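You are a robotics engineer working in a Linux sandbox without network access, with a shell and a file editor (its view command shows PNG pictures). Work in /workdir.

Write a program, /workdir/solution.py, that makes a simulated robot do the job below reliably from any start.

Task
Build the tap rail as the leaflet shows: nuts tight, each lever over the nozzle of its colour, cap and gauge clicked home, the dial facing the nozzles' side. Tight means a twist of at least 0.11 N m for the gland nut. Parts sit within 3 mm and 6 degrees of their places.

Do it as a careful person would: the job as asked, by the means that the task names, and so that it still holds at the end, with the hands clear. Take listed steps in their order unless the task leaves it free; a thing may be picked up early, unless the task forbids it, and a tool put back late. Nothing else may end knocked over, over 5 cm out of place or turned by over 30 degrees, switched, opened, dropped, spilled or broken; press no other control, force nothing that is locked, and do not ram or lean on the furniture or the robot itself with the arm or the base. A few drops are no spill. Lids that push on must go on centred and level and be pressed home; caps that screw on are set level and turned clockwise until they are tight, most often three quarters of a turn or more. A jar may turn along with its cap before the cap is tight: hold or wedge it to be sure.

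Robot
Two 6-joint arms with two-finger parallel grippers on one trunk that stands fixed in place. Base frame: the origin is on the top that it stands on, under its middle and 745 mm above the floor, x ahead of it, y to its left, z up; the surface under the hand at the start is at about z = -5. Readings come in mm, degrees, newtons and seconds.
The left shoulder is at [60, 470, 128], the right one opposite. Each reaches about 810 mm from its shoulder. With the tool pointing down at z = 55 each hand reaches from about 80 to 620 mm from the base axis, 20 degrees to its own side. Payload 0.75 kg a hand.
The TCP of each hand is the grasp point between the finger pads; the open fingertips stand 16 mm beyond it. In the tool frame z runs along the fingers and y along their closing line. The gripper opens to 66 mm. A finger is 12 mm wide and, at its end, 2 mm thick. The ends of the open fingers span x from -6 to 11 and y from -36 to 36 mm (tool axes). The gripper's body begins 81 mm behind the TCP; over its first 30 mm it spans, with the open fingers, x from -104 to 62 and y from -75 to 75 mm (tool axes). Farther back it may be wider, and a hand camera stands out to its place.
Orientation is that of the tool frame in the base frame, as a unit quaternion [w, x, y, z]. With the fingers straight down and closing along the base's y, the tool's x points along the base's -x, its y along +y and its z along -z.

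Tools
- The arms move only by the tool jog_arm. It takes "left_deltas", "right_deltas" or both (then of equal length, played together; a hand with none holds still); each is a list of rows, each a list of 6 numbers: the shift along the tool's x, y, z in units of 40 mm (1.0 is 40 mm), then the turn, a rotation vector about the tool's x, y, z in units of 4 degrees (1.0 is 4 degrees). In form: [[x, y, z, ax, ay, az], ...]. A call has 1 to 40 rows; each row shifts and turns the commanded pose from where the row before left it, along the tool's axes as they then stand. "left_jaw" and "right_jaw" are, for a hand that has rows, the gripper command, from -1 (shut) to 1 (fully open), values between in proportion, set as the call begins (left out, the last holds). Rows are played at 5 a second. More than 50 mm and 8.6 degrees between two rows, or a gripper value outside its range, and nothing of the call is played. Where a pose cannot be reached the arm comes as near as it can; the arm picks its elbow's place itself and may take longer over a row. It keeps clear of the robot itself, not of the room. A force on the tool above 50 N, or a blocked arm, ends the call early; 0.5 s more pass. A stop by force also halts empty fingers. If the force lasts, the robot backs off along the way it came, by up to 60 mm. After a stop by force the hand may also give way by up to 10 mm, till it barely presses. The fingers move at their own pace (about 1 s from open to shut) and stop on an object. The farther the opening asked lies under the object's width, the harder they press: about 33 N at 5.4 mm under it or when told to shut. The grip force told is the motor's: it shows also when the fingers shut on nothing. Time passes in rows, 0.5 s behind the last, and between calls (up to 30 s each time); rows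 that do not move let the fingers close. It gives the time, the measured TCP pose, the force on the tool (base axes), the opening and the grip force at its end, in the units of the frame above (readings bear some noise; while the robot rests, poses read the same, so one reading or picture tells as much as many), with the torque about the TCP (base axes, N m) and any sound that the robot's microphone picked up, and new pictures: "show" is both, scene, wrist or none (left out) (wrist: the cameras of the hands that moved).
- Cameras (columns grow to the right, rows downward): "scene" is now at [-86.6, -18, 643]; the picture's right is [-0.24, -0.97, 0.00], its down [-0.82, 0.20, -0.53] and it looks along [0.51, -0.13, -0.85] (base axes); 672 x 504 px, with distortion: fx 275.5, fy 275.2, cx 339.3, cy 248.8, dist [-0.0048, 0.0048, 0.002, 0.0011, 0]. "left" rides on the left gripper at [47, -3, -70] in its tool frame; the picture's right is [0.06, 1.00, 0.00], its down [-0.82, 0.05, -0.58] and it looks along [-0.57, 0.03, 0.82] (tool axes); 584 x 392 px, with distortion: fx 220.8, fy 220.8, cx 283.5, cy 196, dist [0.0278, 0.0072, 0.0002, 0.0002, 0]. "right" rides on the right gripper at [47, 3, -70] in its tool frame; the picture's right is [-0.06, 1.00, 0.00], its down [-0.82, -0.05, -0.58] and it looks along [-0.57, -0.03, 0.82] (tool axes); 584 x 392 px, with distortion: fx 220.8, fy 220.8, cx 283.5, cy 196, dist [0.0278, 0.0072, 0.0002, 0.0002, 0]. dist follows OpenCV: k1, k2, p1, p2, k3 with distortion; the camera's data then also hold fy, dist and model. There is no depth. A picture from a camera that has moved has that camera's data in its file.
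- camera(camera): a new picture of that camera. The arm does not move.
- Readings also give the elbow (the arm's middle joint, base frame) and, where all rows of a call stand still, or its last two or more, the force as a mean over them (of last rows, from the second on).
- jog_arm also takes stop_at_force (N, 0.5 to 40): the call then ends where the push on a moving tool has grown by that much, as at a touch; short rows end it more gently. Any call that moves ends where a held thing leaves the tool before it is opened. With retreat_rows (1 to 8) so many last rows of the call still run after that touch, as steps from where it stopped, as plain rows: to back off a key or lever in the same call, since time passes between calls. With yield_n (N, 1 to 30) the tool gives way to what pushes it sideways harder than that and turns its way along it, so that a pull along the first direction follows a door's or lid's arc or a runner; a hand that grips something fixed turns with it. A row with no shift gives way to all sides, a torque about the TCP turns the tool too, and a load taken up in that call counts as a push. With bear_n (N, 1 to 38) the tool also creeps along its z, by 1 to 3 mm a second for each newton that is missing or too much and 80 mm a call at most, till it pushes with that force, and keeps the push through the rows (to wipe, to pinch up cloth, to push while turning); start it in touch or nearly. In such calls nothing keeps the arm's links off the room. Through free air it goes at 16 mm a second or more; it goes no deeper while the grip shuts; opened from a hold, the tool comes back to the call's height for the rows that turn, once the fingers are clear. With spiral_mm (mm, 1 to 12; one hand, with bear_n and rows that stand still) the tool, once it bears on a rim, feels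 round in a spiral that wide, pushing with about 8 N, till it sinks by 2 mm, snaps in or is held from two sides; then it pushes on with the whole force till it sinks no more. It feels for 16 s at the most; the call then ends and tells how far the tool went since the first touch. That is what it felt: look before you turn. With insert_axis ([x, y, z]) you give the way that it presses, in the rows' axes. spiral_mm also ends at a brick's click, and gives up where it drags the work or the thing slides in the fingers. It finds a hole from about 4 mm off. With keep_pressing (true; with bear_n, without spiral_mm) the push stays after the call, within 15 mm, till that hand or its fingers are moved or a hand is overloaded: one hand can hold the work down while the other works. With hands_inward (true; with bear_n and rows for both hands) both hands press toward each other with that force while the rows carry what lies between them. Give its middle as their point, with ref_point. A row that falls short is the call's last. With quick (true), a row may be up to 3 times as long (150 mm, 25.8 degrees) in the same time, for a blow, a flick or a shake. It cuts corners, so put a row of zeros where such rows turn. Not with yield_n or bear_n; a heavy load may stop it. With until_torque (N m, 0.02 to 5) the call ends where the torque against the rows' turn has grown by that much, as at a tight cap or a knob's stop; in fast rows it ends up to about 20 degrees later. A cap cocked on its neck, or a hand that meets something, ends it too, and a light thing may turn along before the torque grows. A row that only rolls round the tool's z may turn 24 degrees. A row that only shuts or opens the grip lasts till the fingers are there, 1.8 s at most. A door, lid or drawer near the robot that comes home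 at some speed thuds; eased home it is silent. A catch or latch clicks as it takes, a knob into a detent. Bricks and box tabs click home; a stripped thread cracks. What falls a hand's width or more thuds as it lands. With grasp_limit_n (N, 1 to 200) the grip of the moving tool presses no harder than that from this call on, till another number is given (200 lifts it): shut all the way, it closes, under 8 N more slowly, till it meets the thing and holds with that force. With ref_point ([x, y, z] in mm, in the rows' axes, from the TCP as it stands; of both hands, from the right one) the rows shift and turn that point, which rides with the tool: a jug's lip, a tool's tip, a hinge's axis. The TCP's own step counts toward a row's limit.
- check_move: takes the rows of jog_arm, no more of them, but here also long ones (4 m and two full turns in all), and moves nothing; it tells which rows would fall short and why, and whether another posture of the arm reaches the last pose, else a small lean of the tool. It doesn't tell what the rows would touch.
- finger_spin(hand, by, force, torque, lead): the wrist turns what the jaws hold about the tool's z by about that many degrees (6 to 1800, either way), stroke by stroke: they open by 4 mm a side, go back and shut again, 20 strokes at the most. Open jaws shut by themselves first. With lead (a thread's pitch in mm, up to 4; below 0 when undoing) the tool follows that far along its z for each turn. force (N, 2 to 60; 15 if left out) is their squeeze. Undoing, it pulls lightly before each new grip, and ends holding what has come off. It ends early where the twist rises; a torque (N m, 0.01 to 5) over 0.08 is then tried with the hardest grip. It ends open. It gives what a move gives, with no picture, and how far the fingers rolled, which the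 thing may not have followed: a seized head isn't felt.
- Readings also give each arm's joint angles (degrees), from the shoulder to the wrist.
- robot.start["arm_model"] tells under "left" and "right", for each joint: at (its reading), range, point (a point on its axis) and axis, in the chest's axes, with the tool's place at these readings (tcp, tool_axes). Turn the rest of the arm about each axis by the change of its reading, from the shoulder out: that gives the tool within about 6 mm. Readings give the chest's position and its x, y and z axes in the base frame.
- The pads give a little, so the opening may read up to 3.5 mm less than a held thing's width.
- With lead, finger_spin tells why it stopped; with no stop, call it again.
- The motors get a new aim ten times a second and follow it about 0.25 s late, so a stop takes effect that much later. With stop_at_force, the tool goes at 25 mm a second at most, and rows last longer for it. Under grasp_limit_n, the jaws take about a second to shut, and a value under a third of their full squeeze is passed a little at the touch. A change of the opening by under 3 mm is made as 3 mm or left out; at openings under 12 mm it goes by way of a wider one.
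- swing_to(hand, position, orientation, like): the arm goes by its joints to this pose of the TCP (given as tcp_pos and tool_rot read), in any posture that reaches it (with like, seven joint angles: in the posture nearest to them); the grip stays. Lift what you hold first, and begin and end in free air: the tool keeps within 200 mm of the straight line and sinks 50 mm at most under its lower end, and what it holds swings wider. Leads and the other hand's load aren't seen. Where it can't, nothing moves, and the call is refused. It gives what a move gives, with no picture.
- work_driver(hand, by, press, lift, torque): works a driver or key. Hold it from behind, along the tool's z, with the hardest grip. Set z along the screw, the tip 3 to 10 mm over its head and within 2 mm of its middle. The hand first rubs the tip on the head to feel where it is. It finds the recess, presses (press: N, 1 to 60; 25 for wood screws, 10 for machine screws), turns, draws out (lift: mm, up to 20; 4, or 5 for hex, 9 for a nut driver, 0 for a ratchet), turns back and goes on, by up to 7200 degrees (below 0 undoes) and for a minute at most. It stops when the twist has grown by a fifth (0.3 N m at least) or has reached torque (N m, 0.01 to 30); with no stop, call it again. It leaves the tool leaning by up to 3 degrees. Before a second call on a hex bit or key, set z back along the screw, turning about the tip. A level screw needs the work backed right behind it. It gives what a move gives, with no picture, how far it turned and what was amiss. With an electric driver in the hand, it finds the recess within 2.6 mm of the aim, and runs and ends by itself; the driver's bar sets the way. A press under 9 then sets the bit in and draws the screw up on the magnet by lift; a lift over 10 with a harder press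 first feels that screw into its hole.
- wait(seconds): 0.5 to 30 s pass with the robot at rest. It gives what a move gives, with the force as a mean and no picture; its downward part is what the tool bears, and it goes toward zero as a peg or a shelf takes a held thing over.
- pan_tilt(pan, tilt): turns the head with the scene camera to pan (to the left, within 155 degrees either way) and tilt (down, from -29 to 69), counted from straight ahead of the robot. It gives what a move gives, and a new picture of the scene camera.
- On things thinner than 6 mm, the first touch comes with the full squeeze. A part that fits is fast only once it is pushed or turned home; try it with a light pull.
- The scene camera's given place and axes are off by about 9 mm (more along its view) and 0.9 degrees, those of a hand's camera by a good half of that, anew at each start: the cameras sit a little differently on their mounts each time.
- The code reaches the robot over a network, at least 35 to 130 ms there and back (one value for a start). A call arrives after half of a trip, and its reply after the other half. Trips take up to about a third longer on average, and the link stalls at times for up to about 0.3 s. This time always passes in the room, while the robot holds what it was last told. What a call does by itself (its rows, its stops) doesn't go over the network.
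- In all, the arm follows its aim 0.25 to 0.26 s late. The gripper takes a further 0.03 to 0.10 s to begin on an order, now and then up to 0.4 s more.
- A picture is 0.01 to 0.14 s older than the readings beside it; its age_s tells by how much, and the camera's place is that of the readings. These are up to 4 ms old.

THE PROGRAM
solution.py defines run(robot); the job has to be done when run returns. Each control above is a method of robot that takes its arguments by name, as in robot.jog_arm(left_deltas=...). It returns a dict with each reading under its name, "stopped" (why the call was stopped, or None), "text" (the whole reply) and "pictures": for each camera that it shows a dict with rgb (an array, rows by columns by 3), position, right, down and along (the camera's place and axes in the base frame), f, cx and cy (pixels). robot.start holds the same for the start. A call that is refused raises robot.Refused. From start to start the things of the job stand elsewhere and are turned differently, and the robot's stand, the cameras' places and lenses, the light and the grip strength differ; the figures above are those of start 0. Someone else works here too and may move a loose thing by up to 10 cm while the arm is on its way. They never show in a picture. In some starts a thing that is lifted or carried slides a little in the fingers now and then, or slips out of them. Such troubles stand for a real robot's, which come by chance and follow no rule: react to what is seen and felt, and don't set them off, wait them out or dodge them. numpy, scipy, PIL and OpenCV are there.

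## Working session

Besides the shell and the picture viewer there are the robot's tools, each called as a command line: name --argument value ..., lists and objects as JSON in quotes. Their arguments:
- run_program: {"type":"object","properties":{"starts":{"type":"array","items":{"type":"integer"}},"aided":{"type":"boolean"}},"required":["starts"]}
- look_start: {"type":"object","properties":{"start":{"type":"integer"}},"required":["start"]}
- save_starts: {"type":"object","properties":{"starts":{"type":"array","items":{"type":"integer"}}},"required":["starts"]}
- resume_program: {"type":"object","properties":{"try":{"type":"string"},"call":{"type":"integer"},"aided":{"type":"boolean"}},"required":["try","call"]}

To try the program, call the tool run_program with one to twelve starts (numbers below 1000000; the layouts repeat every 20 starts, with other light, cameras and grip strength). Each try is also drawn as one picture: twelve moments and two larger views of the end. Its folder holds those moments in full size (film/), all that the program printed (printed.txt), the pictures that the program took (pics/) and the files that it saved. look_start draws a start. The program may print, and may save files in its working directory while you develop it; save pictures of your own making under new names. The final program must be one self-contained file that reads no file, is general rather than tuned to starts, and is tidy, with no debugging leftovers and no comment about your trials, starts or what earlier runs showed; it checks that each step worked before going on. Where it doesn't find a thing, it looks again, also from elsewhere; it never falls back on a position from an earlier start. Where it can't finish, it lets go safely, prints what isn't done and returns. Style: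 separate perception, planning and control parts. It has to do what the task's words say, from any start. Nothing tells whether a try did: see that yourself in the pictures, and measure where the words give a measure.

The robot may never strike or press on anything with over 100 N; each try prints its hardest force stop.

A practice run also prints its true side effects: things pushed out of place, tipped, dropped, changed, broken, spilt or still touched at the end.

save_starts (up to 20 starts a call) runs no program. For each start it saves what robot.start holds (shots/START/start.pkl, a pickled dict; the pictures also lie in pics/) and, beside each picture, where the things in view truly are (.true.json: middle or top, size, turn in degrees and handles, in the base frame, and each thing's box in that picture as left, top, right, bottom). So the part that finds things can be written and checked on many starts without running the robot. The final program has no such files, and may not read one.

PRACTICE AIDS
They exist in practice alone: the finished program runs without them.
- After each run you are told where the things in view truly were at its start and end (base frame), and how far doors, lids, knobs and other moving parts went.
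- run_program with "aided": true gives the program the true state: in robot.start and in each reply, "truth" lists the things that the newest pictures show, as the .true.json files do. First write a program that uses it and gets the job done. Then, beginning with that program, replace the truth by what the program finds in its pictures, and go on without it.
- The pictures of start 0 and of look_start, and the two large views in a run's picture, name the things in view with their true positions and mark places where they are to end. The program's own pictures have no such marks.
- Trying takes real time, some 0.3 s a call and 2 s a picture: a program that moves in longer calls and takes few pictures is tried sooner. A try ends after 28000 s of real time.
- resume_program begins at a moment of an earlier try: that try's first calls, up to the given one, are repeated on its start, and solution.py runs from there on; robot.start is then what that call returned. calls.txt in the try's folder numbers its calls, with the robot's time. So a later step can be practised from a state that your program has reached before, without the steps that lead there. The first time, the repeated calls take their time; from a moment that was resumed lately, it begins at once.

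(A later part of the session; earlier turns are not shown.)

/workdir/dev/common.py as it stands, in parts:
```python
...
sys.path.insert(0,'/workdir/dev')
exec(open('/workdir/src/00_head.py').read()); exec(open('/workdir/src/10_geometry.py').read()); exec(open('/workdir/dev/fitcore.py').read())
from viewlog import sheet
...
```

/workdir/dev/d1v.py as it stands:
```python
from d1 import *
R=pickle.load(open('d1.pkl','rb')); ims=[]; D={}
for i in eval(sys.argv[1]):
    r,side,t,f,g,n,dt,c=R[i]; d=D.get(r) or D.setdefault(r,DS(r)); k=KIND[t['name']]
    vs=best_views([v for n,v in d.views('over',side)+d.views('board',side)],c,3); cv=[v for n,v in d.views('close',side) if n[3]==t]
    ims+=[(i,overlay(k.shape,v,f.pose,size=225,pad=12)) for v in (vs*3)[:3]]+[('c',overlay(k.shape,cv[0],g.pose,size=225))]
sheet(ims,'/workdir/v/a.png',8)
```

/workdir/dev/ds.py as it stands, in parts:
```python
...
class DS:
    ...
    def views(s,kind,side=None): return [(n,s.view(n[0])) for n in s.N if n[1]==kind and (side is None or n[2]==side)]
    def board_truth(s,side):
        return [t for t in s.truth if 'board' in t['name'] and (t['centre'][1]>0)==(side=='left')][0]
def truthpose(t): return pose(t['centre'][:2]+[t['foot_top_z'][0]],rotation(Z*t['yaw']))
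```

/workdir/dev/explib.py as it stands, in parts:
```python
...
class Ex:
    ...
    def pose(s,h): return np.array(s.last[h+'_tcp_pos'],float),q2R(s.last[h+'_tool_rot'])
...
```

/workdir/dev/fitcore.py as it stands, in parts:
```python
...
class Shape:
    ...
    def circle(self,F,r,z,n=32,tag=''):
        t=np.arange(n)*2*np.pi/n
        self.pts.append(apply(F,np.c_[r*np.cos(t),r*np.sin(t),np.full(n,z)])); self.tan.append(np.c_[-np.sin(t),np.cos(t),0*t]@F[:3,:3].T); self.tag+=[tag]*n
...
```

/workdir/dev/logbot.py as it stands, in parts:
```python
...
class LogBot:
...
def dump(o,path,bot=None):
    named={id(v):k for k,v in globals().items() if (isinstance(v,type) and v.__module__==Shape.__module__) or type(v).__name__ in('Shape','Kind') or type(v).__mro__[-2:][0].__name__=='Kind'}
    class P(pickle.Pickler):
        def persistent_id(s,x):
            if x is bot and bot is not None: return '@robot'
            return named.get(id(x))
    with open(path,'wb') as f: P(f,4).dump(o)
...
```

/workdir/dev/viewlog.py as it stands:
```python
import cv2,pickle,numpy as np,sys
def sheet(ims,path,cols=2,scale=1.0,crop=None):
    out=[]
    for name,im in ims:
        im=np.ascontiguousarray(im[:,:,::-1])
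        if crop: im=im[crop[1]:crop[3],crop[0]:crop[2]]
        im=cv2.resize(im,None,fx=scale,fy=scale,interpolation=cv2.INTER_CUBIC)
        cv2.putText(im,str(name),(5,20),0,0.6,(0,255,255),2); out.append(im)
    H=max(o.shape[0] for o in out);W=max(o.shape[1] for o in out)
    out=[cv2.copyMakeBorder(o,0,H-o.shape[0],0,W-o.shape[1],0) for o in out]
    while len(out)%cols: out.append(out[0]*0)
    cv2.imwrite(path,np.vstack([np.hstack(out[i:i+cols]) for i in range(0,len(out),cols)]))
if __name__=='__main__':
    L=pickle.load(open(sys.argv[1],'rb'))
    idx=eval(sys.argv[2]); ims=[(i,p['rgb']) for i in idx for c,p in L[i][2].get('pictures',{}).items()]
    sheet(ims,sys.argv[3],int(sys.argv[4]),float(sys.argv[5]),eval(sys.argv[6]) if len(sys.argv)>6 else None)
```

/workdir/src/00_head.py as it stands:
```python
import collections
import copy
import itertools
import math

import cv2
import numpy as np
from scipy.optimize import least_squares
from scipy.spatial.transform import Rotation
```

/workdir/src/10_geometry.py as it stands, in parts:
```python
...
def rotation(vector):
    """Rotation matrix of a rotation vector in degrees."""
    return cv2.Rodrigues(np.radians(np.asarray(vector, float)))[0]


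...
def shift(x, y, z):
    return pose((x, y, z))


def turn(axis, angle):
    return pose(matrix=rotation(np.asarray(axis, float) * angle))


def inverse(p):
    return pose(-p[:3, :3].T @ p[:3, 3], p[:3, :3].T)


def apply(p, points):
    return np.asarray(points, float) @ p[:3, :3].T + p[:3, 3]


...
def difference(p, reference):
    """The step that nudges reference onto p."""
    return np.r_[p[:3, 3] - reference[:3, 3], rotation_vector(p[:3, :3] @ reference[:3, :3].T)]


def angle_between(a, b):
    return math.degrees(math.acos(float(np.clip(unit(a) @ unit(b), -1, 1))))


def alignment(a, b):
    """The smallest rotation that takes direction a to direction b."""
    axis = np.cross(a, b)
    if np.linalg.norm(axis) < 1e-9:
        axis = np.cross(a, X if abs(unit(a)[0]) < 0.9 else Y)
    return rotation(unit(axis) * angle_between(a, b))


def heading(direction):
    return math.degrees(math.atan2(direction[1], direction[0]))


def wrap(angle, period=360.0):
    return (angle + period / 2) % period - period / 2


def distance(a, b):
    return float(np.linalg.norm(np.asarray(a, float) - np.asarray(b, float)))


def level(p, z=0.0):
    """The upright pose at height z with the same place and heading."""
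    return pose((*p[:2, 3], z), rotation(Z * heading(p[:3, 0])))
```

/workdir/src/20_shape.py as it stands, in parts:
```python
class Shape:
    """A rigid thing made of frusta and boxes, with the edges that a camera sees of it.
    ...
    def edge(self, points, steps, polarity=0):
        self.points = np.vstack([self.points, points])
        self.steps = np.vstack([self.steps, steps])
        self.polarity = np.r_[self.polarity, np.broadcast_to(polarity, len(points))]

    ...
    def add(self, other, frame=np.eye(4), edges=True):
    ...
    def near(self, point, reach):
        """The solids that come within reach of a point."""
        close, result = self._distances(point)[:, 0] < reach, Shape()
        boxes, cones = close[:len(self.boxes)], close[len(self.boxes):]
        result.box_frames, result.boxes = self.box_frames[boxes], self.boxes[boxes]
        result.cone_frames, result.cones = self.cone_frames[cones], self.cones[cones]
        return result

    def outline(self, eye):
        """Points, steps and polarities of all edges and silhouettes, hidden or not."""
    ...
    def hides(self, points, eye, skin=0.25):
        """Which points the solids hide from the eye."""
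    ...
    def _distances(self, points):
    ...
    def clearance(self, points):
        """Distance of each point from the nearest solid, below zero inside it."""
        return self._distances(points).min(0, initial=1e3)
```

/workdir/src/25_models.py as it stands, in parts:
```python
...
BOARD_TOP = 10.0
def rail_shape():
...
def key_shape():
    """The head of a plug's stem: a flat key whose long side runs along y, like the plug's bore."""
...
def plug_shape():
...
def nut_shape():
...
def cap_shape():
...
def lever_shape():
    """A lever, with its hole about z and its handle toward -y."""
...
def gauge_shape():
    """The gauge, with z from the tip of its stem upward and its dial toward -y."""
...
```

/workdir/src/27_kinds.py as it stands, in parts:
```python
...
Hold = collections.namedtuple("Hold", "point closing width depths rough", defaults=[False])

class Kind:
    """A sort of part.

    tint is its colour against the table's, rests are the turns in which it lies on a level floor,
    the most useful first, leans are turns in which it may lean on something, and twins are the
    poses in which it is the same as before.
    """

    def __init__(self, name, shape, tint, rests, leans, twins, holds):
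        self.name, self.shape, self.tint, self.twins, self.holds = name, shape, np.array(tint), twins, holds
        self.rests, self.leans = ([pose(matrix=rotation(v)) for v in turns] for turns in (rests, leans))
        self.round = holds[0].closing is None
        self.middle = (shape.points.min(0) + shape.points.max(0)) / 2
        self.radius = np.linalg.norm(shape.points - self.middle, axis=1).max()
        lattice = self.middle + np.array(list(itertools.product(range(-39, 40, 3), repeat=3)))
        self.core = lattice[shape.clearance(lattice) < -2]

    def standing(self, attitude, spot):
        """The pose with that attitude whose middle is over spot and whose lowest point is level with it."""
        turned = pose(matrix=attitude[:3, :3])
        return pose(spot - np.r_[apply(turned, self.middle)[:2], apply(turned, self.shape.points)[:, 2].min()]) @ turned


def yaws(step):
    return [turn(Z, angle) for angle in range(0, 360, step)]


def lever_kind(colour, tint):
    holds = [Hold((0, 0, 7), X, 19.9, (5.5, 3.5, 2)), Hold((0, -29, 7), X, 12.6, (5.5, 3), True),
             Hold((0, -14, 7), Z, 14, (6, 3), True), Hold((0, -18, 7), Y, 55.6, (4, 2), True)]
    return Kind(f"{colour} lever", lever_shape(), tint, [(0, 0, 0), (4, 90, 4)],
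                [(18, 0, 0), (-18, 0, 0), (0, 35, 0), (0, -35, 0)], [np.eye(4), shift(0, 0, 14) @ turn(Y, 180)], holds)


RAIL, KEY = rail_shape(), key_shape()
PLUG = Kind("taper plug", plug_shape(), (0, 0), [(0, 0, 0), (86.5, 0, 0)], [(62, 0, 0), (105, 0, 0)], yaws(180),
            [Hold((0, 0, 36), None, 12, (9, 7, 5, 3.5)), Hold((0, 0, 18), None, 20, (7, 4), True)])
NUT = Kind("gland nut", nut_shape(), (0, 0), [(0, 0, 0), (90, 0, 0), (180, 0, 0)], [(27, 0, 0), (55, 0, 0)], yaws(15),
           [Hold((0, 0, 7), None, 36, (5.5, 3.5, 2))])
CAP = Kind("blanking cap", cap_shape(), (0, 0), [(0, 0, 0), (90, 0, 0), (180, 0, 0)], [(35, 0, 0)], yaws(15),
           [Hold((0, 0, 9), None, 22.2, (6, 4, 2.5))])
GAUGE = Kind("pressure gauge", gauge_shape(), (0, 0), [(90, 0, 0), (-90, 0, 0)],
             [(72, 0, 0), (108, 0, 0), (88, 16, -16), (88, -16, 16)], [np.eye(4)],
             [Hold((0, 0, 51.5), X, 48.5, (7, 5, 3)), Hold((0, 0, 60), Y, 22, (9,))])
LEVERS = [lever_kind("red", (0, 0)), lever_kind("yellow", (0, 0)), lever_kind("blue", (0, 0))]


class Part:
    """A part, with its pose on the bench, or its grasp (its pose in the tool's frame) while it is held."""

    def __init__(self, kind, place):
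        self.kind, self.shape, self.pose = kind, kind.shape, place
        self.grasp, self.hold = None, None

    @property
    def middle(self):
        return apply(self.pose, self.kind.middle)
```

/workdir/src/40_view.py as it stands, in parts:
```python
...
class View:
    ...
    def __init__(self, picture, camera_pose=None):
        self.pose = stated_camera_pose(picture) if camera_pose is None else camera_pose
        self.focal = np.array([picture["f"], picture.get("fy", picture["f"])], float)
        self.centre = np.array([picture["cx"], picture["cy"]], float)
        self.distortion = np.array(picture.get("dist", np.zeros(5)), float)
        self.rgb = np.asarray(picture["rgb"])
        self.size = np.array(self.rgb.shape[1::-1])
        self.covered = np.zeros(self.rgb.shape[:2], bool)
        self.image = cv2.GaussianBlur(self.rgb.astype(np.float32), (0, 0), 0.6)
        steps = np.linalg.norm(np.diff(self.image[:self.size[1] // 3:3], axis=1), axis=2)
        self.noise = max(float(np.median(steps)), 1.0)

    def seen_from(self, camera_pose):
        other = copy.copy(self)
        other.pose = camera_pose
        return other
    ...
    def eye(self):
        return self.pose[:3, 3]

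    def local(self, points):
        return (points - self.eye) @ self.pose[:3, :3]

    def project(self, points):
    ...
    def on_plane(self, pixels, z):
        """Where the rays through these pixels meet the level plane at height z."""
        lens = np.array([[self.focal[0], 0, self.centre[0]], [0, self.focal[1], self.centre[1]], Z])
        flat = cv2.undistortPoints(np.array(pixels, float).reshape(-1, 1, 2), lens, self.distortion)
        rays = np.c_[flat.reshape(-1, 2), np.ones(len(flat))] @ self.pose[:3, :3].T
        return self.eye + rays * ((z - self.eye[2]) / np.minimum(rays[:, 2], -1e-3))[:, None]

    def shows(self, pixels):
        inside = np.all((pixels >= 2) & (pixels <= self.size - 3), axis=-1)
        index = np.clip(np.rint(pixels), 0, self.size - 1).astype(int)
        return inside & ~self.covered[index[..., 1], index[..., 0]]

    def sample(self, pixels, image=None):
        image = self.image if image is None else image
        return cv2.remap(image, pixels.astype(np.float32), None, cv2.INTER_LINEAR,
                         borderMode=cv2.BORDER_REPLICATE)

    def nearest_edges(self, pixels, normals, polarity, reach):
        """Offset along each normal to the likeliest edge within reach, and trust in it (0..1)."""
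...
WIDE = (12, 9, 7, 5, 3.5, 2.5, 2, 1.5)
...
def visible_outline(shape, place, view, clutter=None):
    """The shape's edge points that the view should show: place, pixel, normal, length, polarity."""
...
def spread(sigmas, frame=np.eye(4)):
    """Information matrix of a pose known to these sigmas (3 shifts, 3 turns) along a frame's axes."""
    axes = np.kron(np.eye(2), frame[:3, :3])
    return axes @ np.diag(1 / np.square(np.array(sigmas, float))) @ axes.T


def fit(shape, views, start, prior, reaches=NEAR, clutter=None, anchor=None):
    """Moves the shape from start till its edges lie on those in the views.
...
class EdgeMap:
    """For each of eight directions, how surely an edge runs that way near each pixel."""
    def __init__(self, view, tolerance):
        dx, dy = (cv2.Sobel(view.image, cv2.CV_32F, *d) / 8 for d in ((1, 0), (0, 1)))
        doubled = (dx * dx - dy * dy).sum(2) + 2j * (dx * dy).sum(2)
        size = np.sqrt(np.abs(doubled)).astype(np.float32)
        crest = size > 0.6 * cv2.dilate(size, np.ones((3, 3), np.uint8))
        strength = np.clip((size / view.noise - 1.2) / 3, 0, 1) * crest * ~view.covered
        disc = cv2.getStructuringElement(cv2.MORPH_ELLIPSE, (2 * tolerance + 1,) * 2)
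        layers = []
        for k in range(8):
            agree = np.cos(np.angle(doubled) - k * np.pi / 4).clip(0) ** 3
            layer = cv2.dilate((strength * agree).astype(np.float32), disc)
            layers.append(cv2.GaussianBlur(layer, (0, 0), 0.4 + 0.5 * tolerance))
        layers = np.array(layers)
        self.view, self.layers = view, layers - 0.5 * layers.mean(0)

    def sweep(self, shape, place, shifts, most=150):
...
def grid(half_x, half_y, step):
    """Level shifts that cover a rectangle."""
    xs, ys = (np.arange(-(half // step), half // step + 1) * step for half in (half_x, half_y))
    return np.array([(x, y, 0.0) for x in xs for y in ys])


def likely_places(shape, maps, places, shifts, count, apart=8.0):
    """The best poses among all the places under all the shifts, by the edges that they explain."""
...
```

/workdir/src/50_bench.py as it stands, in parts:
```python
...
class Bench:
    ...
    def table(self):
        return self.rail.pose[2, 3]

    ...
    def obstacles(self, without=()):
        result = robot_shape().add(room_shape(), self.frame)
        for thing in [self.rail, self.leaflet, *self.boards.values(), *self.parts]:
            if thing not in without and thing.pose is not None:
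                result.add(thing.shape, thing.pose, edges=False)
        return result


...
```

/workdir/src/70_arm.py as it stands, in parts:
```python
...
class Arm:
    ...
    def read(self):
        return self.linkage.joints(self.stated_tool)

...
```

View /workdir/v/a.png

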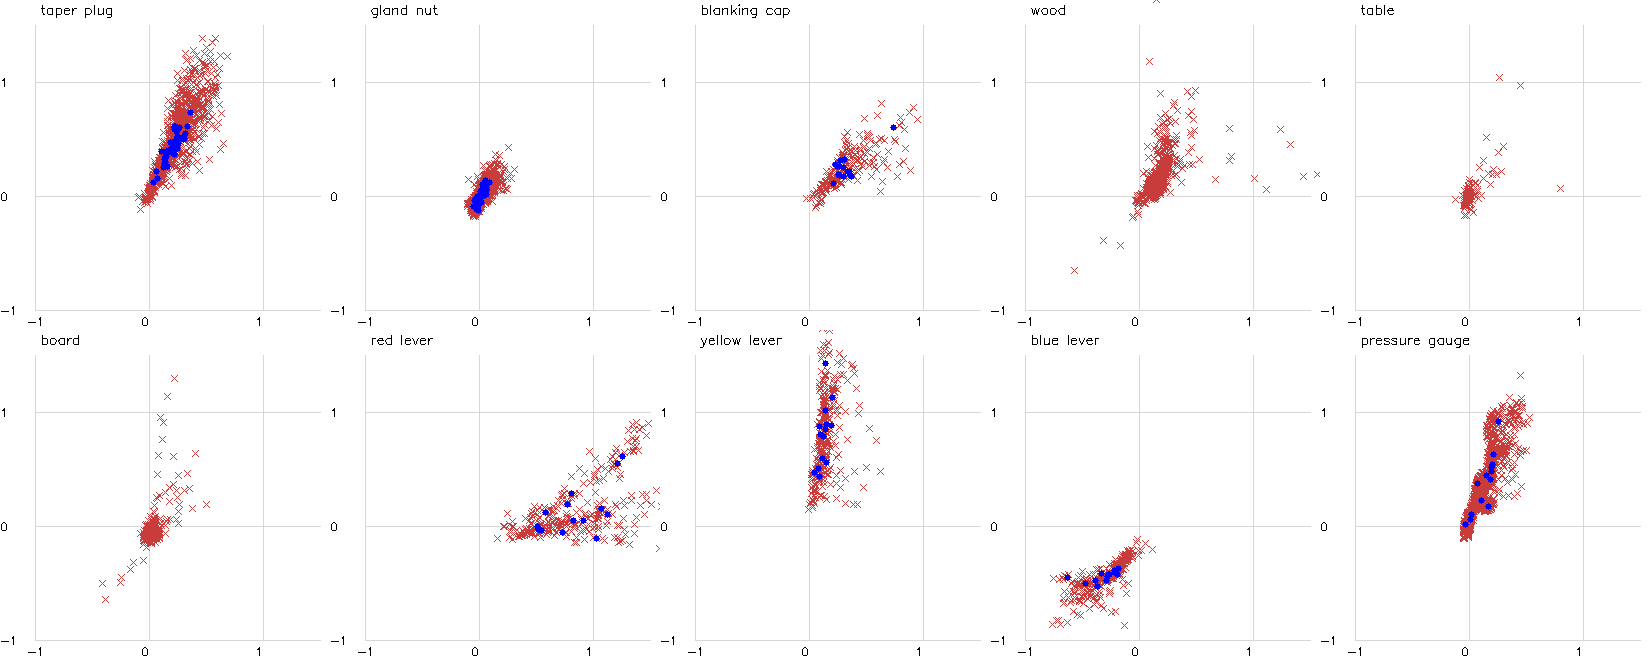

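```bash
cd /workdir && python - <<'EOF'
import re
p='src/40_view.py'; s=open(p).read()
s=s.replace('''        self.noise = max(float(np.median(steps)), 1.0)
''','''        self.noise = max(float(np.median(steps)), 1.0)
        colours = self.image[:self.size[1] // 2:4, ::4].reshape(-1, 3) + 1
        colours = colours[colours.min(1) >= min(35, np.median(colours.min(1)))]
        self.grey = np.median(colours / colours.mean(1, keepdims=True), axis=0)
''')
s=s.replace('''    def sample(self, pixels, image=None):
        image = self.image if image is None else image
        return cv2.remap(image, pixels.astype(np.float32), None, cv2.INTER_LINEAR,
                         borderMode=cv2.BORDER_REPLICATE)
''','''    def sample(self, pixels):
        return cv2.remap(self.image, pixels.astype(np.float32), None, cv2.INTER_LINEAR, borderMode=cv2.BORDER_REPLICATE)

    def tints(self, pixels):
        """The colours at these pixels against the table's grey, as complex numbers whose angle is the hue."""
        columns, rows = np.rint(pixels).astype(int).T
        red, green, blue = np.log(self.image[rows, columns] / self.grey + 12).T
        return red - green + 1j * (green - blue)
''')
s=s.replace('''        self.view, self.layers = view, layers - 0.5 * layers.mean(0)
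''','''        self.view, self.strength, self.layers = view, strength, layers - 0.5 * layers.mean(0)
''')
open(p,'w').write(s)
p='src/27_kinds.py'; s=open(p).read()
s=s.replace("tint is its colour against the table's, rests","hue is that of its colour (None for grey), rests")
s=s.replace("name, shape, tint, rests","name, shape, hue, rests").replace("self.name, self.shape, self.tint, self.twins, self.holds = name, shape, np.array(tint), twins, holds","self.name, self.shape, self.hue, self.twins, self.holds = name, shape, hue, twins, holds")
s=s.replace("lever_kind(colour, tint)","lever_kind(colour, hue)").replace('lever_shape(), tint,','LEVER, hue,')
s=s.replace("RAIL, KEY = rail_shape(), key_shape()","RAIL, KEY, LEVER = rail_shape(), key_shape(), lever_shape()")
s=s.replace("plug_shape(), (0, 0)","plug_shape(), 63").replace("nut_shape(), (0, 0)","nut_shape(), None").replace("cap_shape(), (0, 0)","cap_shape(), 37").replace("gauge_shape(), (0, 0)","gauge_shape(), 66")
s=s.replace('lever_kind("red", (0, 0)), lever_kind("yellow", (0, 0)), lever_kind("blue", (0, 0))','lever_kind("red", 7), lever_kind("yellow", 80), lever_kind("blue", -125)')
open(p,'w').write(s)
EOF
cat > src/55_parts.py <<'EOF'


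def best_views(views, point, count):
    """The nearest of the views that show the surroundings of a point."""
    around = point + 14 * np.array([X, -X, Y, -Y])
    showing = [view for view in views if view.shows(view.project(around)).all()]
    return sorted(showing, key=lambda view: distance(view.eye, point))[:count]


def likeness(tints, hue):
    """How like the hue each tint is, from 0 to 1."""
    depth = np.clip((np.abs(tints) - 0.1) / 0.15, 0, 1)
    return 1 - depth if hue is None else depth * np.exp(-(wrap(np.angle(tints, deg=True) - hue) / 32) ** 2)


def seen_tints(points, views, clutter):
    tints = [np.zeros(1)]
    for view in views:
        pixels = view.project(points)
        tints.append(view.tints(pixels[view.shows(pixels) & ~clutter.hides(points, view.eye, skin=1.5)]))
    return np.concatenate(tints)


def crowding(pixels, normals, others, other_normals, lengths):
    """How many of the other edges run through each edge point."""
    between = others - pixels[:, None]
    across = (between * normals[:, None]).sum(2) ** 2
    along = (between ** 2).sum(2) - across
    return (np.exp(-along / 9 - across / 2.5) * (normals @ other_normals.T) ** 4) @ lengths / 5.3


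class Scene:
    """Some views of a spot, with the things there that are known already."""

    def __init__(self, views, known, spot):
        self.views, self.solids, self.lines = views, known.near(spot, 70), []
        for view in views:
            _, pixels, normals, lengths, _ = visible_outline(self.solids, np.eye(4), view)
            parts = np.linspace(-0.4, 0.4, 5)[:, None, None] * normals[:, ::-1] * [-1, 1] * lengths[:, None]
            self.lines.append(((pixels + parts).reshape(-1, 2), np.tile(normals, (5, 1)), np.tile(lengths / 5, 5)))

    def judge(self, kind, place):
        """How well a part in this pose accounts for the edges and colours that nothing else accounts for."""
        explained = outline = 1e-6
        for view, lines in zip(self.views, self.lines):
            _, pixels, normals, lengths, polarity = visible_outline(kind.shape, place, view, self.solids)
            if len(pixels):
                offset, trust = view.nearest_edges(pixels, normals, polarity, 1.5)
                lengths = np.minimum(lengths, 5.0)
                own = lengths / np.maximum(crowding(pixels, normals, pixels, normals, lengths), 1)
                own *= np.clip(1 - crowding(pixels, normals, *lines), 0, 1)
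                explained += own @ (trust * np.clip(2 - 1.4 * np.abs(offset), 0, 1))
                outline += own.sum()
        colour = likeness(seen_tints(apply(place, kind.core), self.views, self.solids), kind.hue).mean()
        gap = self.solids.clearance(apply(place, kind.shape.points)).min()
        odd = 0.04 * max(abs(gap) - 2.5, 0) + 0.05 * min(angle_between(place[2, :3], kind.settled(place)[2, :3]) / 6, 1)
        quality = explained / outline + 0.3 * (colour - 0.7) - odd
        return Finding(kind, place, quality, (quality - 0.3) * outline)

    def fitted(self, kind, start, tipping):
        prior = spread([6, 6, 4, tipping, tipping, 15])
        return self.judge(kind, fit(kind.shape, self.views, start, prior, (5, 4, 3, 2.5, 2, 1.5), self.solids).pose)

    def refine(self, kind, starts):
        """The best fit from any of these poses, lying freely or flat."""
        findings = []
        for start in starts:
            flat = kind.settled(start)
            findings.append(self.fitted(kind, start, 0.4 if angle_between(start[2, :3], flat[2, :3]) < 1 else 12))
        best = max(findings, key=lambda finding: finding.merit)
        findings += [self.fitted(kind, kind.settled(best.pose), 0.4), self.fitted(kind, best.pose, 12)]
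        return max(findings, key=lambda finding: finding.merit)


Finding = collections.namedtuple("Finding", "kind pose quality merit")


def look_alikes(kind, place):
    """Poses in which the part has nearly the same outline."""
    return [place] + [place @ pose(pivot, rotation(v)) @ pose(np.negative(pivot)) for pivot, v in kind.mix_ups]


def find_part(kind, maps, spot, known, reach=18):
    """The best fit of a part of this kind that lies, any way up, near a spot on the table."""
    scene, places = Scene([edges.view for edges in maps], known, spot), []
    for attitude in kind.rests + kind.leans:
        step = 360 if kind.round and abs(attitude[2, 2]) > 0.99 else 15 if kind.radius > 22 else 30
        places += [kind.standing(yaw @ attitude, spot) for yaw in yaws(step)]
    shifts = np.vstack([grid(reach, reach, 3) + floor * Z for floor in (0, BOARD_TOP)])
    found = scene.refine(kind, likely_places(kind.shape, maps, places, shifts, 8))
    return scene.refine(kind, look_alikes(kind, found.pose))
EOF
python - <<'EOF'
p='/workdir/src/27_kinds.py'; s=open(p).read()
a=s.index('class Kind'); b=s.index('class Part')
s=s[:a]+'''class Kind:
    """A sort of part.

    hue is that of its colour (None for grey). rests are the turns in which it lies on a level
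    floor, the most useful first, and leans those in which it may lean on something. In its twin
    poses it is the same as before; after one of its mix_ups, each a pivot and a turn, it only
    looks much the same.
    """

    def __init__(self, name, shape, hue, rests, leans, twins, mix_ups, holds):
        self.name, self.shape, self.hue, self.twins, self.holds = name, shape, hue, twins, holds
        self.rests, self.leans = ([pose(matrix=rotation(v)) for v in turns] for turns in (rests, leans))
        self.round = holds[0].closing is None
        self.middle = (shape.points.min(0) + shape.points.max(0)) / 2
        self.radius = np.linalg.norm(shape.points - self.middle, axis=1).max()
        self.mix_ups = mix_ups + [(self.middle, 25 * axis) for axis in (X, -X, Y, -Y)]
        lattice = self.middle + np.array(list(itertools.product(range(-39, 40, 3), repeat=3)))
        core = lattice[shape.clearance(lattice) < -2]
        self.core = core[::1 + 2 * (len(core) // 400)]

    def standing(self, attitude, spot):
        """The pose with that attitude whose middle is over spot and whose lowest point is level with it."""
        turned = pose(matrix=attitude[:3, :3])
        return pose(spot - np.r_[apply(turned, self.middle)[:2], apply(turned, self.shape.points)[:, 2].min()]) @ turned

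    def settled(self, place):
        """The pose tipped about its middle into the nearest of the rests."""
        up = place[2, :3]
        spins = [turn(Z, 90 - heading(up))] if self.round else self.twins
        nearest = max(((rest @ spin)[2, :3] for rest in self.rests for spin in spins), key=up.dot)
        return place @ pose(self.middle, alignment(nearest, up)) @ pose(-self.middle)


def yaws(step):
    return [turn(Z, angle) for angle in range(0, 360, step)]


def lever_kind(colour, hue):
    return Kind(f"{colour} lever", LEVER, hue,
                rests=[(0, 0, 0), (4, 90, 4)], leans=[(18, 0, 0), (-18, 0, 0), (0, 35, 0), (0, -35, 0)],
                twins=[np.eye(4), shift(0, 0, 14) @ turn(Y, 180)],
                mix_ups=[((0, -18, 7), v) for v in (180 * Z, 90 * Y, 50 * Y, -50 * Y)],
                holds=[Hold((0, 0, 7), X, 19.9, (5.5, 3.5, 2)), Hold((0, -29, 7), X, 12.6, (5.5, 3), True),
                       Hold((0, -14, 7), Z, 14, (6, 3), True), Hold((0, -18, 7), Y, 55.6, (4, 2), True)])


RAIL, KEY, LEVER = rail_shape(), key_shape(), lever_shape()
OVERTURNS = [180 * X, 90 * X, -90 * X, 90 * Y, -90 * Y]
PLUG = Kind("taper plug", plug_shape(), 63,
            rests=[(0, 0, 0), (86.5, 0, 0)], leans=[(62, 0, 0), (105, 0, 0)], twins=yaws(180),
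            mix_ups=[((0, 0, 24), v) for v in (180 * X, 30 * Z, 60 * Z, 90 * Z, 120 * Z, 150 * Z)],
            holds=[Hold((0, 0, 36), None, 12, (9, 7, 5, 3.5)), Hold((0, 0, 18), None, 20, (7, 4), True)])
NUT = Kind("gland nut", nut_shape(), None,
           rests=[(0, 0, 0), (90, 0, 0), (180, 0, 0)], leans=[(27, 0, 0), (55, 0, 0)], twins=yaws(15),
           mix_ups=[((0, 0, 7), 180 * X)], holds=[Hold((0, 0, 7), None, 36, (5.5, 3.5, 2))])
CAP = Kind("blanking cap", cap_shape(), 37,
           rests=[(0, 0, 0), (90, 0, 0), (180, 0, 0)], leans=[(35, 0, 0)], twins=yaws(15),
           mix_ups=[((0, 0, 10), v) for v in OVERTURNS], holds=[Hold((0, 0, 9), None, 22.2, (6, 4, 2.5))])
GAUGE = Kind("pressure gauge", gauge_shape(), 66,
             rests=[(90, 0, 0), (-90, 0, 0)], leans=[(72, 0, 0), (108, 0, 0), (88, 16, -16), (88, -16, 16)],
             twins=[np.eye(4)], mix_ups=[((0, 0, 51.5), v) for v in [180 * Z, *np.outer(range(20, 360, 20), Y)]],
             holds=[Hold((0, 0, 51.5), X, 48.5, (7, 5, 3)), Hold((0, 0, 60), Y, 22, (9,))])
LEVERS = [lever_kind("red", 7), lever_kind("yellow", 80), lever_kind("blue", -125)]


'''+s[b:]
open(p,'w').write(s)
p='/workdir/src/20_shape.py'; s=open(p).read()
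s=s.replace('''        """The solids that come within reach of a point."""
        close, result = self._distances(point)[:, 0] < reach, Shape()
''','''        """The solids and edges that come within reach of a point."""
        close, result = np.linalg.norm(self.points - point, axis=1) < reach, Shape()
        result.edge(self.points[close], self.steps[close], self.polarity[close])
        close = self._distances(point)[:, 0] < reach
''')
open(p,'w').write(s)
p='/workdir/src/50_bench.py'; s=open(p).read()
s=s.replace("result.add(thing.shape, thing.pose, edges=False)","result.add(thing.shape, thing.pose)")
open(p,'w').write(s)
EOF
cd dev; cat > d1.py <<'EOF'
from ds import *
from multiprocessing import Pool
KIND={'taper plug':PLUG,'gland nut':NUT,'blanking cap':CAP,'pressure gauge':GAUGE,**{k.name.replace(' ',' tap '):k for k in LEVERS}}
RUNS=[r for r in sorted(glob.glob('/workdir/runs/02[01]_*')) if not r.endswith('020_start2')]
def offset(d,side):
    t=d.board_truth(side); return d.bench.boards[side].pose@inverse(truthpose(t))
def tilt(P): return angle_between(P[:3,2],Z)
def fixboards(d):
    for side in('left','right'):
        over=[v for n,v in d.views('over',side)+d.views('board',side)]; b=d.bench.boards[side]
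        fs=[fit(b.shape,over,b.pose@turn(Z,a),spread([9,9,.1,.1,.1,3]),WIDE) for a in(0,90,180,270)]
        f=max(fs,key=lambda f:f.support)
        if f is not fs[0]: b.pose=level(f.pose,d.bench.table); print('board turned',[round(f.support,2) for f in fs])
    over=[v for n,v in d.views('over')]; b=d.bench.leaflet
    f=fit(b.shape,over,b.pose,spread([15,15,.1,.1,.1,3]),(20,16)+WIDE); b.pose=level(f.pose,d.bench.table)
def job(r):
    d=DS(r); fixboards(d); out=[]; S=d.bench.obstacles(); np.random.seed(0)
    for side in('left','right'):
        over=[v for n,v in d.views('over',side)+d.views('board',side)]; maps={id(v):EdgeMap(v,1) for v in over}; O=offset(d,side); cl=d.views('close',side)
        for t in d.truth:
            if t['name'] not in KIND or (t['centre'][1]>0)!=(side=='left'): continue
            k=KIND[t['name']]; c=apply(O,t['centre']); spot=np.r_[c[:2]+np.random.uniform(-10,10,2),d.bench.table]; vs=best_views(over,c,3); t0=time.time()
            f=find_part(k,[maps[id(v)] for v in vs],spot,S); dt=time.time()-t0
            cv=[v for n,v in cl if n[3]==t]; g=find_part(k,[EdgeMap(v,2) for v in cv[:1]],np.r_[apply(f.pose,k.middle)[:2],d.bench.table],S,9) if cv else f
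            out.append((r,side,t,f._replace(kind=None),g._replace(kind=None),len(vs),dt,c))
    return out
if __name__=='__main__':
    cv2.setNumThreads(1); R=sum(Pool(2).map(job,RUNS),[]); pickle.dump(R,open('d1.pkl','wb'))
    for i,(r,side,t,f,g,n,dt,c) in enumerate(R):
        k=KIND[t['name']]; e=[(distance(apply(x.pose,k.middle),c),(tilt(x.pose) if 'lever' not in k.name else min(tilt(x.pose),180-tilt(x.pose)))-t['tilt']) for x in(f,g)]
        if any(a>6 or abs(b)>8 for a,b in e) or min(f.quality,g.quality)<.5: print(i,r[-8:],k.name,t['tilt'],n,np.round(e).ravel(),round(f.quality,2),round(g.quality,2))
    print(len(R),np.mean([x[6] for x in R]))
EOF
export OMP_NUM_THREADS=1; time python d1.py
```

```text
board turned [0.38, 0.65, 0.39, 0.74]
9 0_start1 blue lever 0 3 [ 2. 16.  2.  0.] 0.74 0.95
19 0_start4 yellow lever 0 3 [ 1.  0.  4. 11.] 0.84 0.83
22 0_start6 taper plug 58 3 [ 7.  2.  4. -0.] 0.48 0.76
53 _start11 blue lever 0 3 [ 2.  3.  9. 90.] 0.73 0.57
95 _start22 red lever 0 3 [4. 9. 2. 0.] 0.77 0.94
105 _start23 blanking cap 90 3 [  2. -52.   2.   0.] 0.46 0.77
108 _start23 blue lever 0 3 [ 2.  1.  4. 25.] 0.75 0.8
119 _start27 blue lever 0 3 [2. 0. 9. 0.] 0.79 0.85
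152 1_start5 blue lever 0 3 [ 2.  0. 15. 90.] 0.78 0.54
165 1.1577239022110448
real	2m19.668s
user	4m19.708s
sys	0m1.212s
```

```bash
cd /workdir/dev && export OMP_NUM_THREADS=1; python d1v.py "[9,19,22,53,95,105,108,119,152]"
```

```text
(no output)
```

View /workdir/v/a.png

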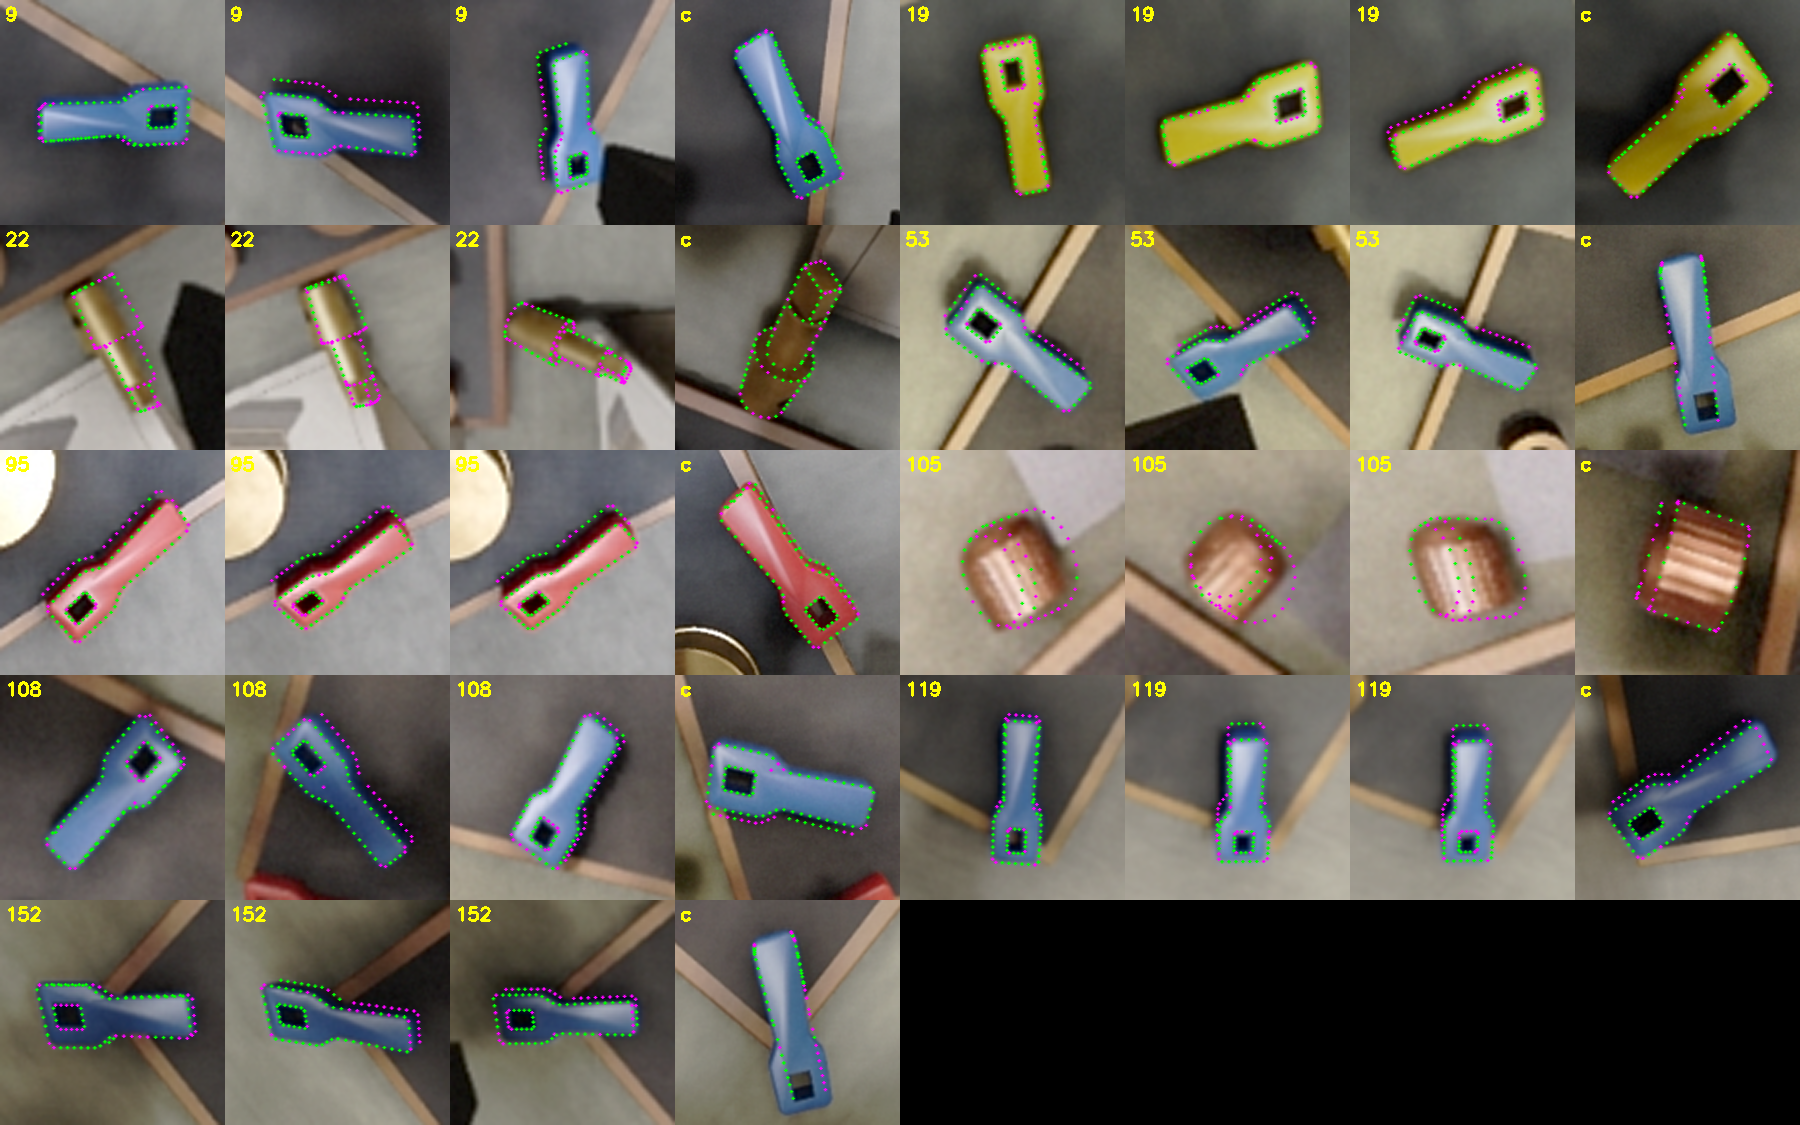

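```bash
cd /workdir && python - <<'EOF'
p='/workdir/src/55_parts.py'; s=open(p).read()
a=s.index('def find_part')
s=s[:a]+'''def find_part(kind, views, spot, known, reach=18, hunches=()):
    """The best fit of a part of this kind that lies, any way up, near a spot on the table."""
    scene, places = Scene(views, known, spot), []
    for attitude in kind.rests + kind.leans:
        step = 360 if kind.round and abs(attitude[2, 2]) > 0.99 else 15 if kind.radius > 22 else 30
        places += [kind.standing(yaw @ attitude, spot) for yaw in yaws(step)]
    shifts = np.vstack([grid(reach, reach, 3) + floor * Z for floor in (0, BOARD_TOP)])
    starts = likely_places(kind.shape, [view.edges for view in views], places, shifts, 8)
    return scene.refine(kind, look_alikes(kind, scene.refine(kind, [*starts, *hunches]).pose))


class Traces:
    """The edges in some views that belong to no known thing, laid onto the table."""

    HEIGHT = 18

    def __init__(self, views, bench):
        self.spots = apply(bench.frame, grid(340, 660, 6)) + self.HEIGHT * Z
        self.views, self.marks, self.seen = views, [], np.zeros(len(self.spots))
        known, self.tried = bench.obstacles(), np.zeros(len(self.spots), bool)
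        for view in views:
            pixels = np.argwhere(view.edges.strength > 0.6)[:, ::-1]
            ends, on_boards = (view.on_plane(pixels, bench.table + z + 4) for z in (0, BOARD_TOP))
            for board in bench.boards.values():
                inside = np.all(np.abs(apply(inverse(board.pose), on_boards)[:, :2]) < (88, 98), axis=1)
                ends[inside] = on_boards[inside]
            self.marks.append(ends[~known.hides(ends, view.eye, skin=-3.5)])
            self.seen += view.shows(view.project(self.spots)) * view.sharpness(self.spots)

    def strongest(self):
        """The untried spot with the most edge around it, and that edge's length."""
        length = np.zeros(len(self.spots))
        for view, ends in zip(self.views, self.marks):
            marks = ends + (view.eye - ends) * ((self.spots[0, 2] - ends[:, 2:]) / (view.eye[2] - ends[:, 2:]))
            pairs = cKDTree(self.spots).sparse_distance_matrix(cKDTree(marks), 32, output_type="ndarray")
            size = view.sharpness(marks) * np.linalg.norm(marks - view.eye, axis=1) / view.focal[0] / 3
            length += np.bincount(pairs["i"], size[pairs["j"]] * (1 - (pairs["v"] / 32) ** 2), len(length))
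        length *= ~self.tried / (self.seen + 0.5)
        best = length.argmax()
        self.tried |= np.linalg.norm(self.spots - self.spots[best], axis=1) < 22
        return self.spots[best] - self.HEIGHT * Z, length[best]

    def explain(self, finding):
        solid = Shape().add(finding.kind.shape, finding.pose)
        self.marks = [ends[~solid.hides(ends, view.eye, skin=-4.5)] for view, ends in zip(self.views, self.marks)]


def detect(views, bench, kinds):
    """Findings of these kinds of part wherever the views show something unknown, the surest first."""
    traces, known, findings, failures = Traces(views, bench), bench.obstacles(), [], 0
    while failures < 6:
        spot, length = traces.strongest()
        near = best_views(views, spot + traces.HEIGHT * Z, 3)
        if length < 12:
            break
        tints = seen_tints(spot + grid(24, 24, 3) + traces.HEIGHT * Z, near, known.near(spot, 70))
        shares = {kind: likeness(tints, kind.hue).mean() for kind in kinds}
        likely = [kind for kind in kinds if near and (kind.hue is None or kind is GAUGE or shares[kind] > 0.03)]
        tried = [find_part(kind, near, spot, known) for kind in likely]
        best = max(tried, key=lambda finding: finding.merit, default=None)
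        DBG.append((spot, length, [(f.kind.name[:3], round(shares[f.kind], 2), round(f.quality, 2), round(f.merit)) for f in tried]))
        if best is None or best.quality < 0.42 or best.merit < 20:
            failures += 1
            continue
        findings.append(best)
        traces.explain(best)
        known.add(best.kind.shape, best.pose)
    return sorted(findings, key=lambda finding: -finding.quality)
DBG=[]
'''
open(p,'w').write(s)
p='/workdir/src/40_view.py'; s=open(p).read()
s=s.replace('''    def local(self, points):''','''    @functools.cached_property
    def edges(self):
        return EdgeMap(self, 1)

    def sharpness(self, points):
        """1 for points near enough to make out a part, 0 for those too far away."""
        return np.clip((420 - np.linalg.norm(points - self.eye, axis=1)) / 100, 0, 1)

    def local(self, points):''')
open(p,'w').write(s)
p='/workdir/src/00_head.py'; s=open(p).read()
s=s.replace('import itertools','import functools\nimport itertools').replace('from scipy.optimize import least_squares','from scipy.spatial import cKDTree')
open(p,'w').write(s)
EOF
cd dev; cat > d2.py <<'EOF'
from d1 import *
import c2
def job(r):
    d=DS(r); fixboards(d); t0=time.time(); DBG.clear()
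    over=[v for n,v in d.views('over')+d.views('board')]
    F=detect(over,d.bench,list(KIND.values())); dt=time.time()-t0; out=[f'== {r[-8:]} {dt:.0f}s n={len(F)} tries={len(DBG)}']; used=set()
    for t in d.truth:
        if t['name'] not in KIND: continue
        side='left' if t['centre'][1]>0 else 'right'; k=KIND[t['name']]; c=apply(offset(d,side),t['centre'])
        m=[i for i,f in enumerate(F) if f.kind is k and distance(apply(f.pose,k.middle),c)<8]; used|=set(m)
        if not m: out.append(f"  MISSED {t['name']} {c.round()} {t['tilt']} {[ (round(l),x) for s,l,x in DBG if distance(s[:2],c[:2])<35]}")
    for i,f in enumerate(F):
        if i not in used: out.append(f'  FALSE {f.kind.name} {apply(f.pose,f.kind.middle).round()} {f.quality:.2f} {f.merit:.0f}')
    out.append('  len '+str([round(l) for s,l,x in DBG])+' q '+str([round(f.quality,2) for f in F][-4:]))
    print('\n'.join(out),flush=True); return r,list(DBG),[(f.kind.name,)+f[1:] for f in F]
if __name__=='__main__':
    cv2.setNumThreads(1); R=Pool(2).map(job,[r for r in RUNS if len(sys.argv)<2 or r.split('start')[-1] in sys.argv[1:]],1); pickle.dump(R,open('d2.pkl','wb'))
EOF
export OMP_NUM_THREADS=1; time python d2.py 1 4 6 13 | sed 's/np.float64//g'
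```

```text
== 0_start1 57s n=6 tries=12
  MISSED taper plug [349. 256.  34.] 0 []
  MISSED taper plug [407. 171.  34.] 0 []
  MISSED taper plug [364. 177.  34.] 0 []
  MISSED blue tap lever [ 389. -271.   14.] 0 []
  MISSED gland nut [269. 319.  11.] 28 []
  MISSED gland nut [387. 318.  14.] 0 []
  MISSED gland nut [246. 117.  14.] 0 []
  FALSE gland nut [ 567. -293.   20.] 0.45 34
  FALSE gland nut [ 602. -306.   17.] 0.44 57
  len [283, 235, 194, 168, 157, 156, 151, 149, 144, 142, 136, 133] q [(0.58), (0.54), (0.45), (0.44)]
== 0_start4 67s n=6 tries=12
  MISSED taper plug [365. 403.  27.] 0 []
  MISSED taper plug [323. 314.  27.] 0 []
  MISSED gland nut [301. 427.   4.] 28 []
  MISSED gland nut [407. 231.   3.] 23 []
  MISSED gland nut [238. 272.   7.] 0 []
  MISSED blanking cap [229. 419.  10.] 0 []
  FALSE gland nut [ 482. -199.   16.] 0.43 27
  len [422, 264, 232, 229, 220, 202, 196, 168, 148, 137, 125, 122] q [(0.76), (0.75), (0.59), (0.43)]
board turned [0.38, 0.65, 0.39, 0.74]
== _start13 65s n=8 tries=14
  MISSED red tap lever [ 456. -217.    7.] 0 []
  MISSED taper plug [312. 308.  27.] 0 []
  MISSED taper plug [218. 241.  27.] 0 []
  MISSED gland nut [365. 201.   4.] 25 []
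  MISSED gland nut [192. 142.   7.] 0 []
  FALSE gland nut [ 184. -514.   21.] 0.44 28
  FALSE gland nut [ 188. -574.   16.] 0.44 41
  len [230, 225, 202, 189, 187, 170, 167, 160, 150, 150, 144, 138, 134, 130] q [(0.8), (0.65), (0.44), (0.44)]
== 0_start6 99s n=11 tries=17
  MISSED taper plug [241. 169.  28.] 0 []
  MISSED gland nut [415. 148.   6.] 31 []
  FALSE gland nut [627. 226.  10.] 0.52 74
  FALSE gland nut [ 602. -226.   11.] 0.46 59
  len [198, 172, 170, 159, 149, 147, 142, 140, 133, 130, 129, 126, 123, 122, 118, 118, 106] q [(0.54), (0.52), (0.49), (0.46)]
real	2m38.464s
user	4m47.247s
sys	0m3.490s
```

```bash
cd /workdir/dev && cat > t.py <<'EOF'
from d1 import *
d=DS(sys.argv[1]); p0=d.bench.leaflet.pose; fixboards(d); print(difference(d.bench.leaflet.pose,p0))
over=[v for n,v in d.views('over')]
T=Traces(over,d.bench); ims=[]
for v,m in zip(over,T.marks):
    im=v.rgb.copy(); px=v.project(m[v.sharpness(m)>0]).round().astype(int).clip(0,v.size-1); im[px[:,1],px[:,0]]=(255,0,255)
    for p in visible_outline(d.bench.leaflet.shape,d.bench.leaflet.pose,v)[1]: cv2.circle(im,tuple(p.round().astype(int)),2,(0,255,0),-1)
    ims.append((round(v.noise,1),im))
sheet(ims[:12],'/workdir/v/a.png',4,.8)
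EOF
python t.py 020_start1
```

```text
[-10.81  -5.63  -3.26   0.     0.    -0.61]
```

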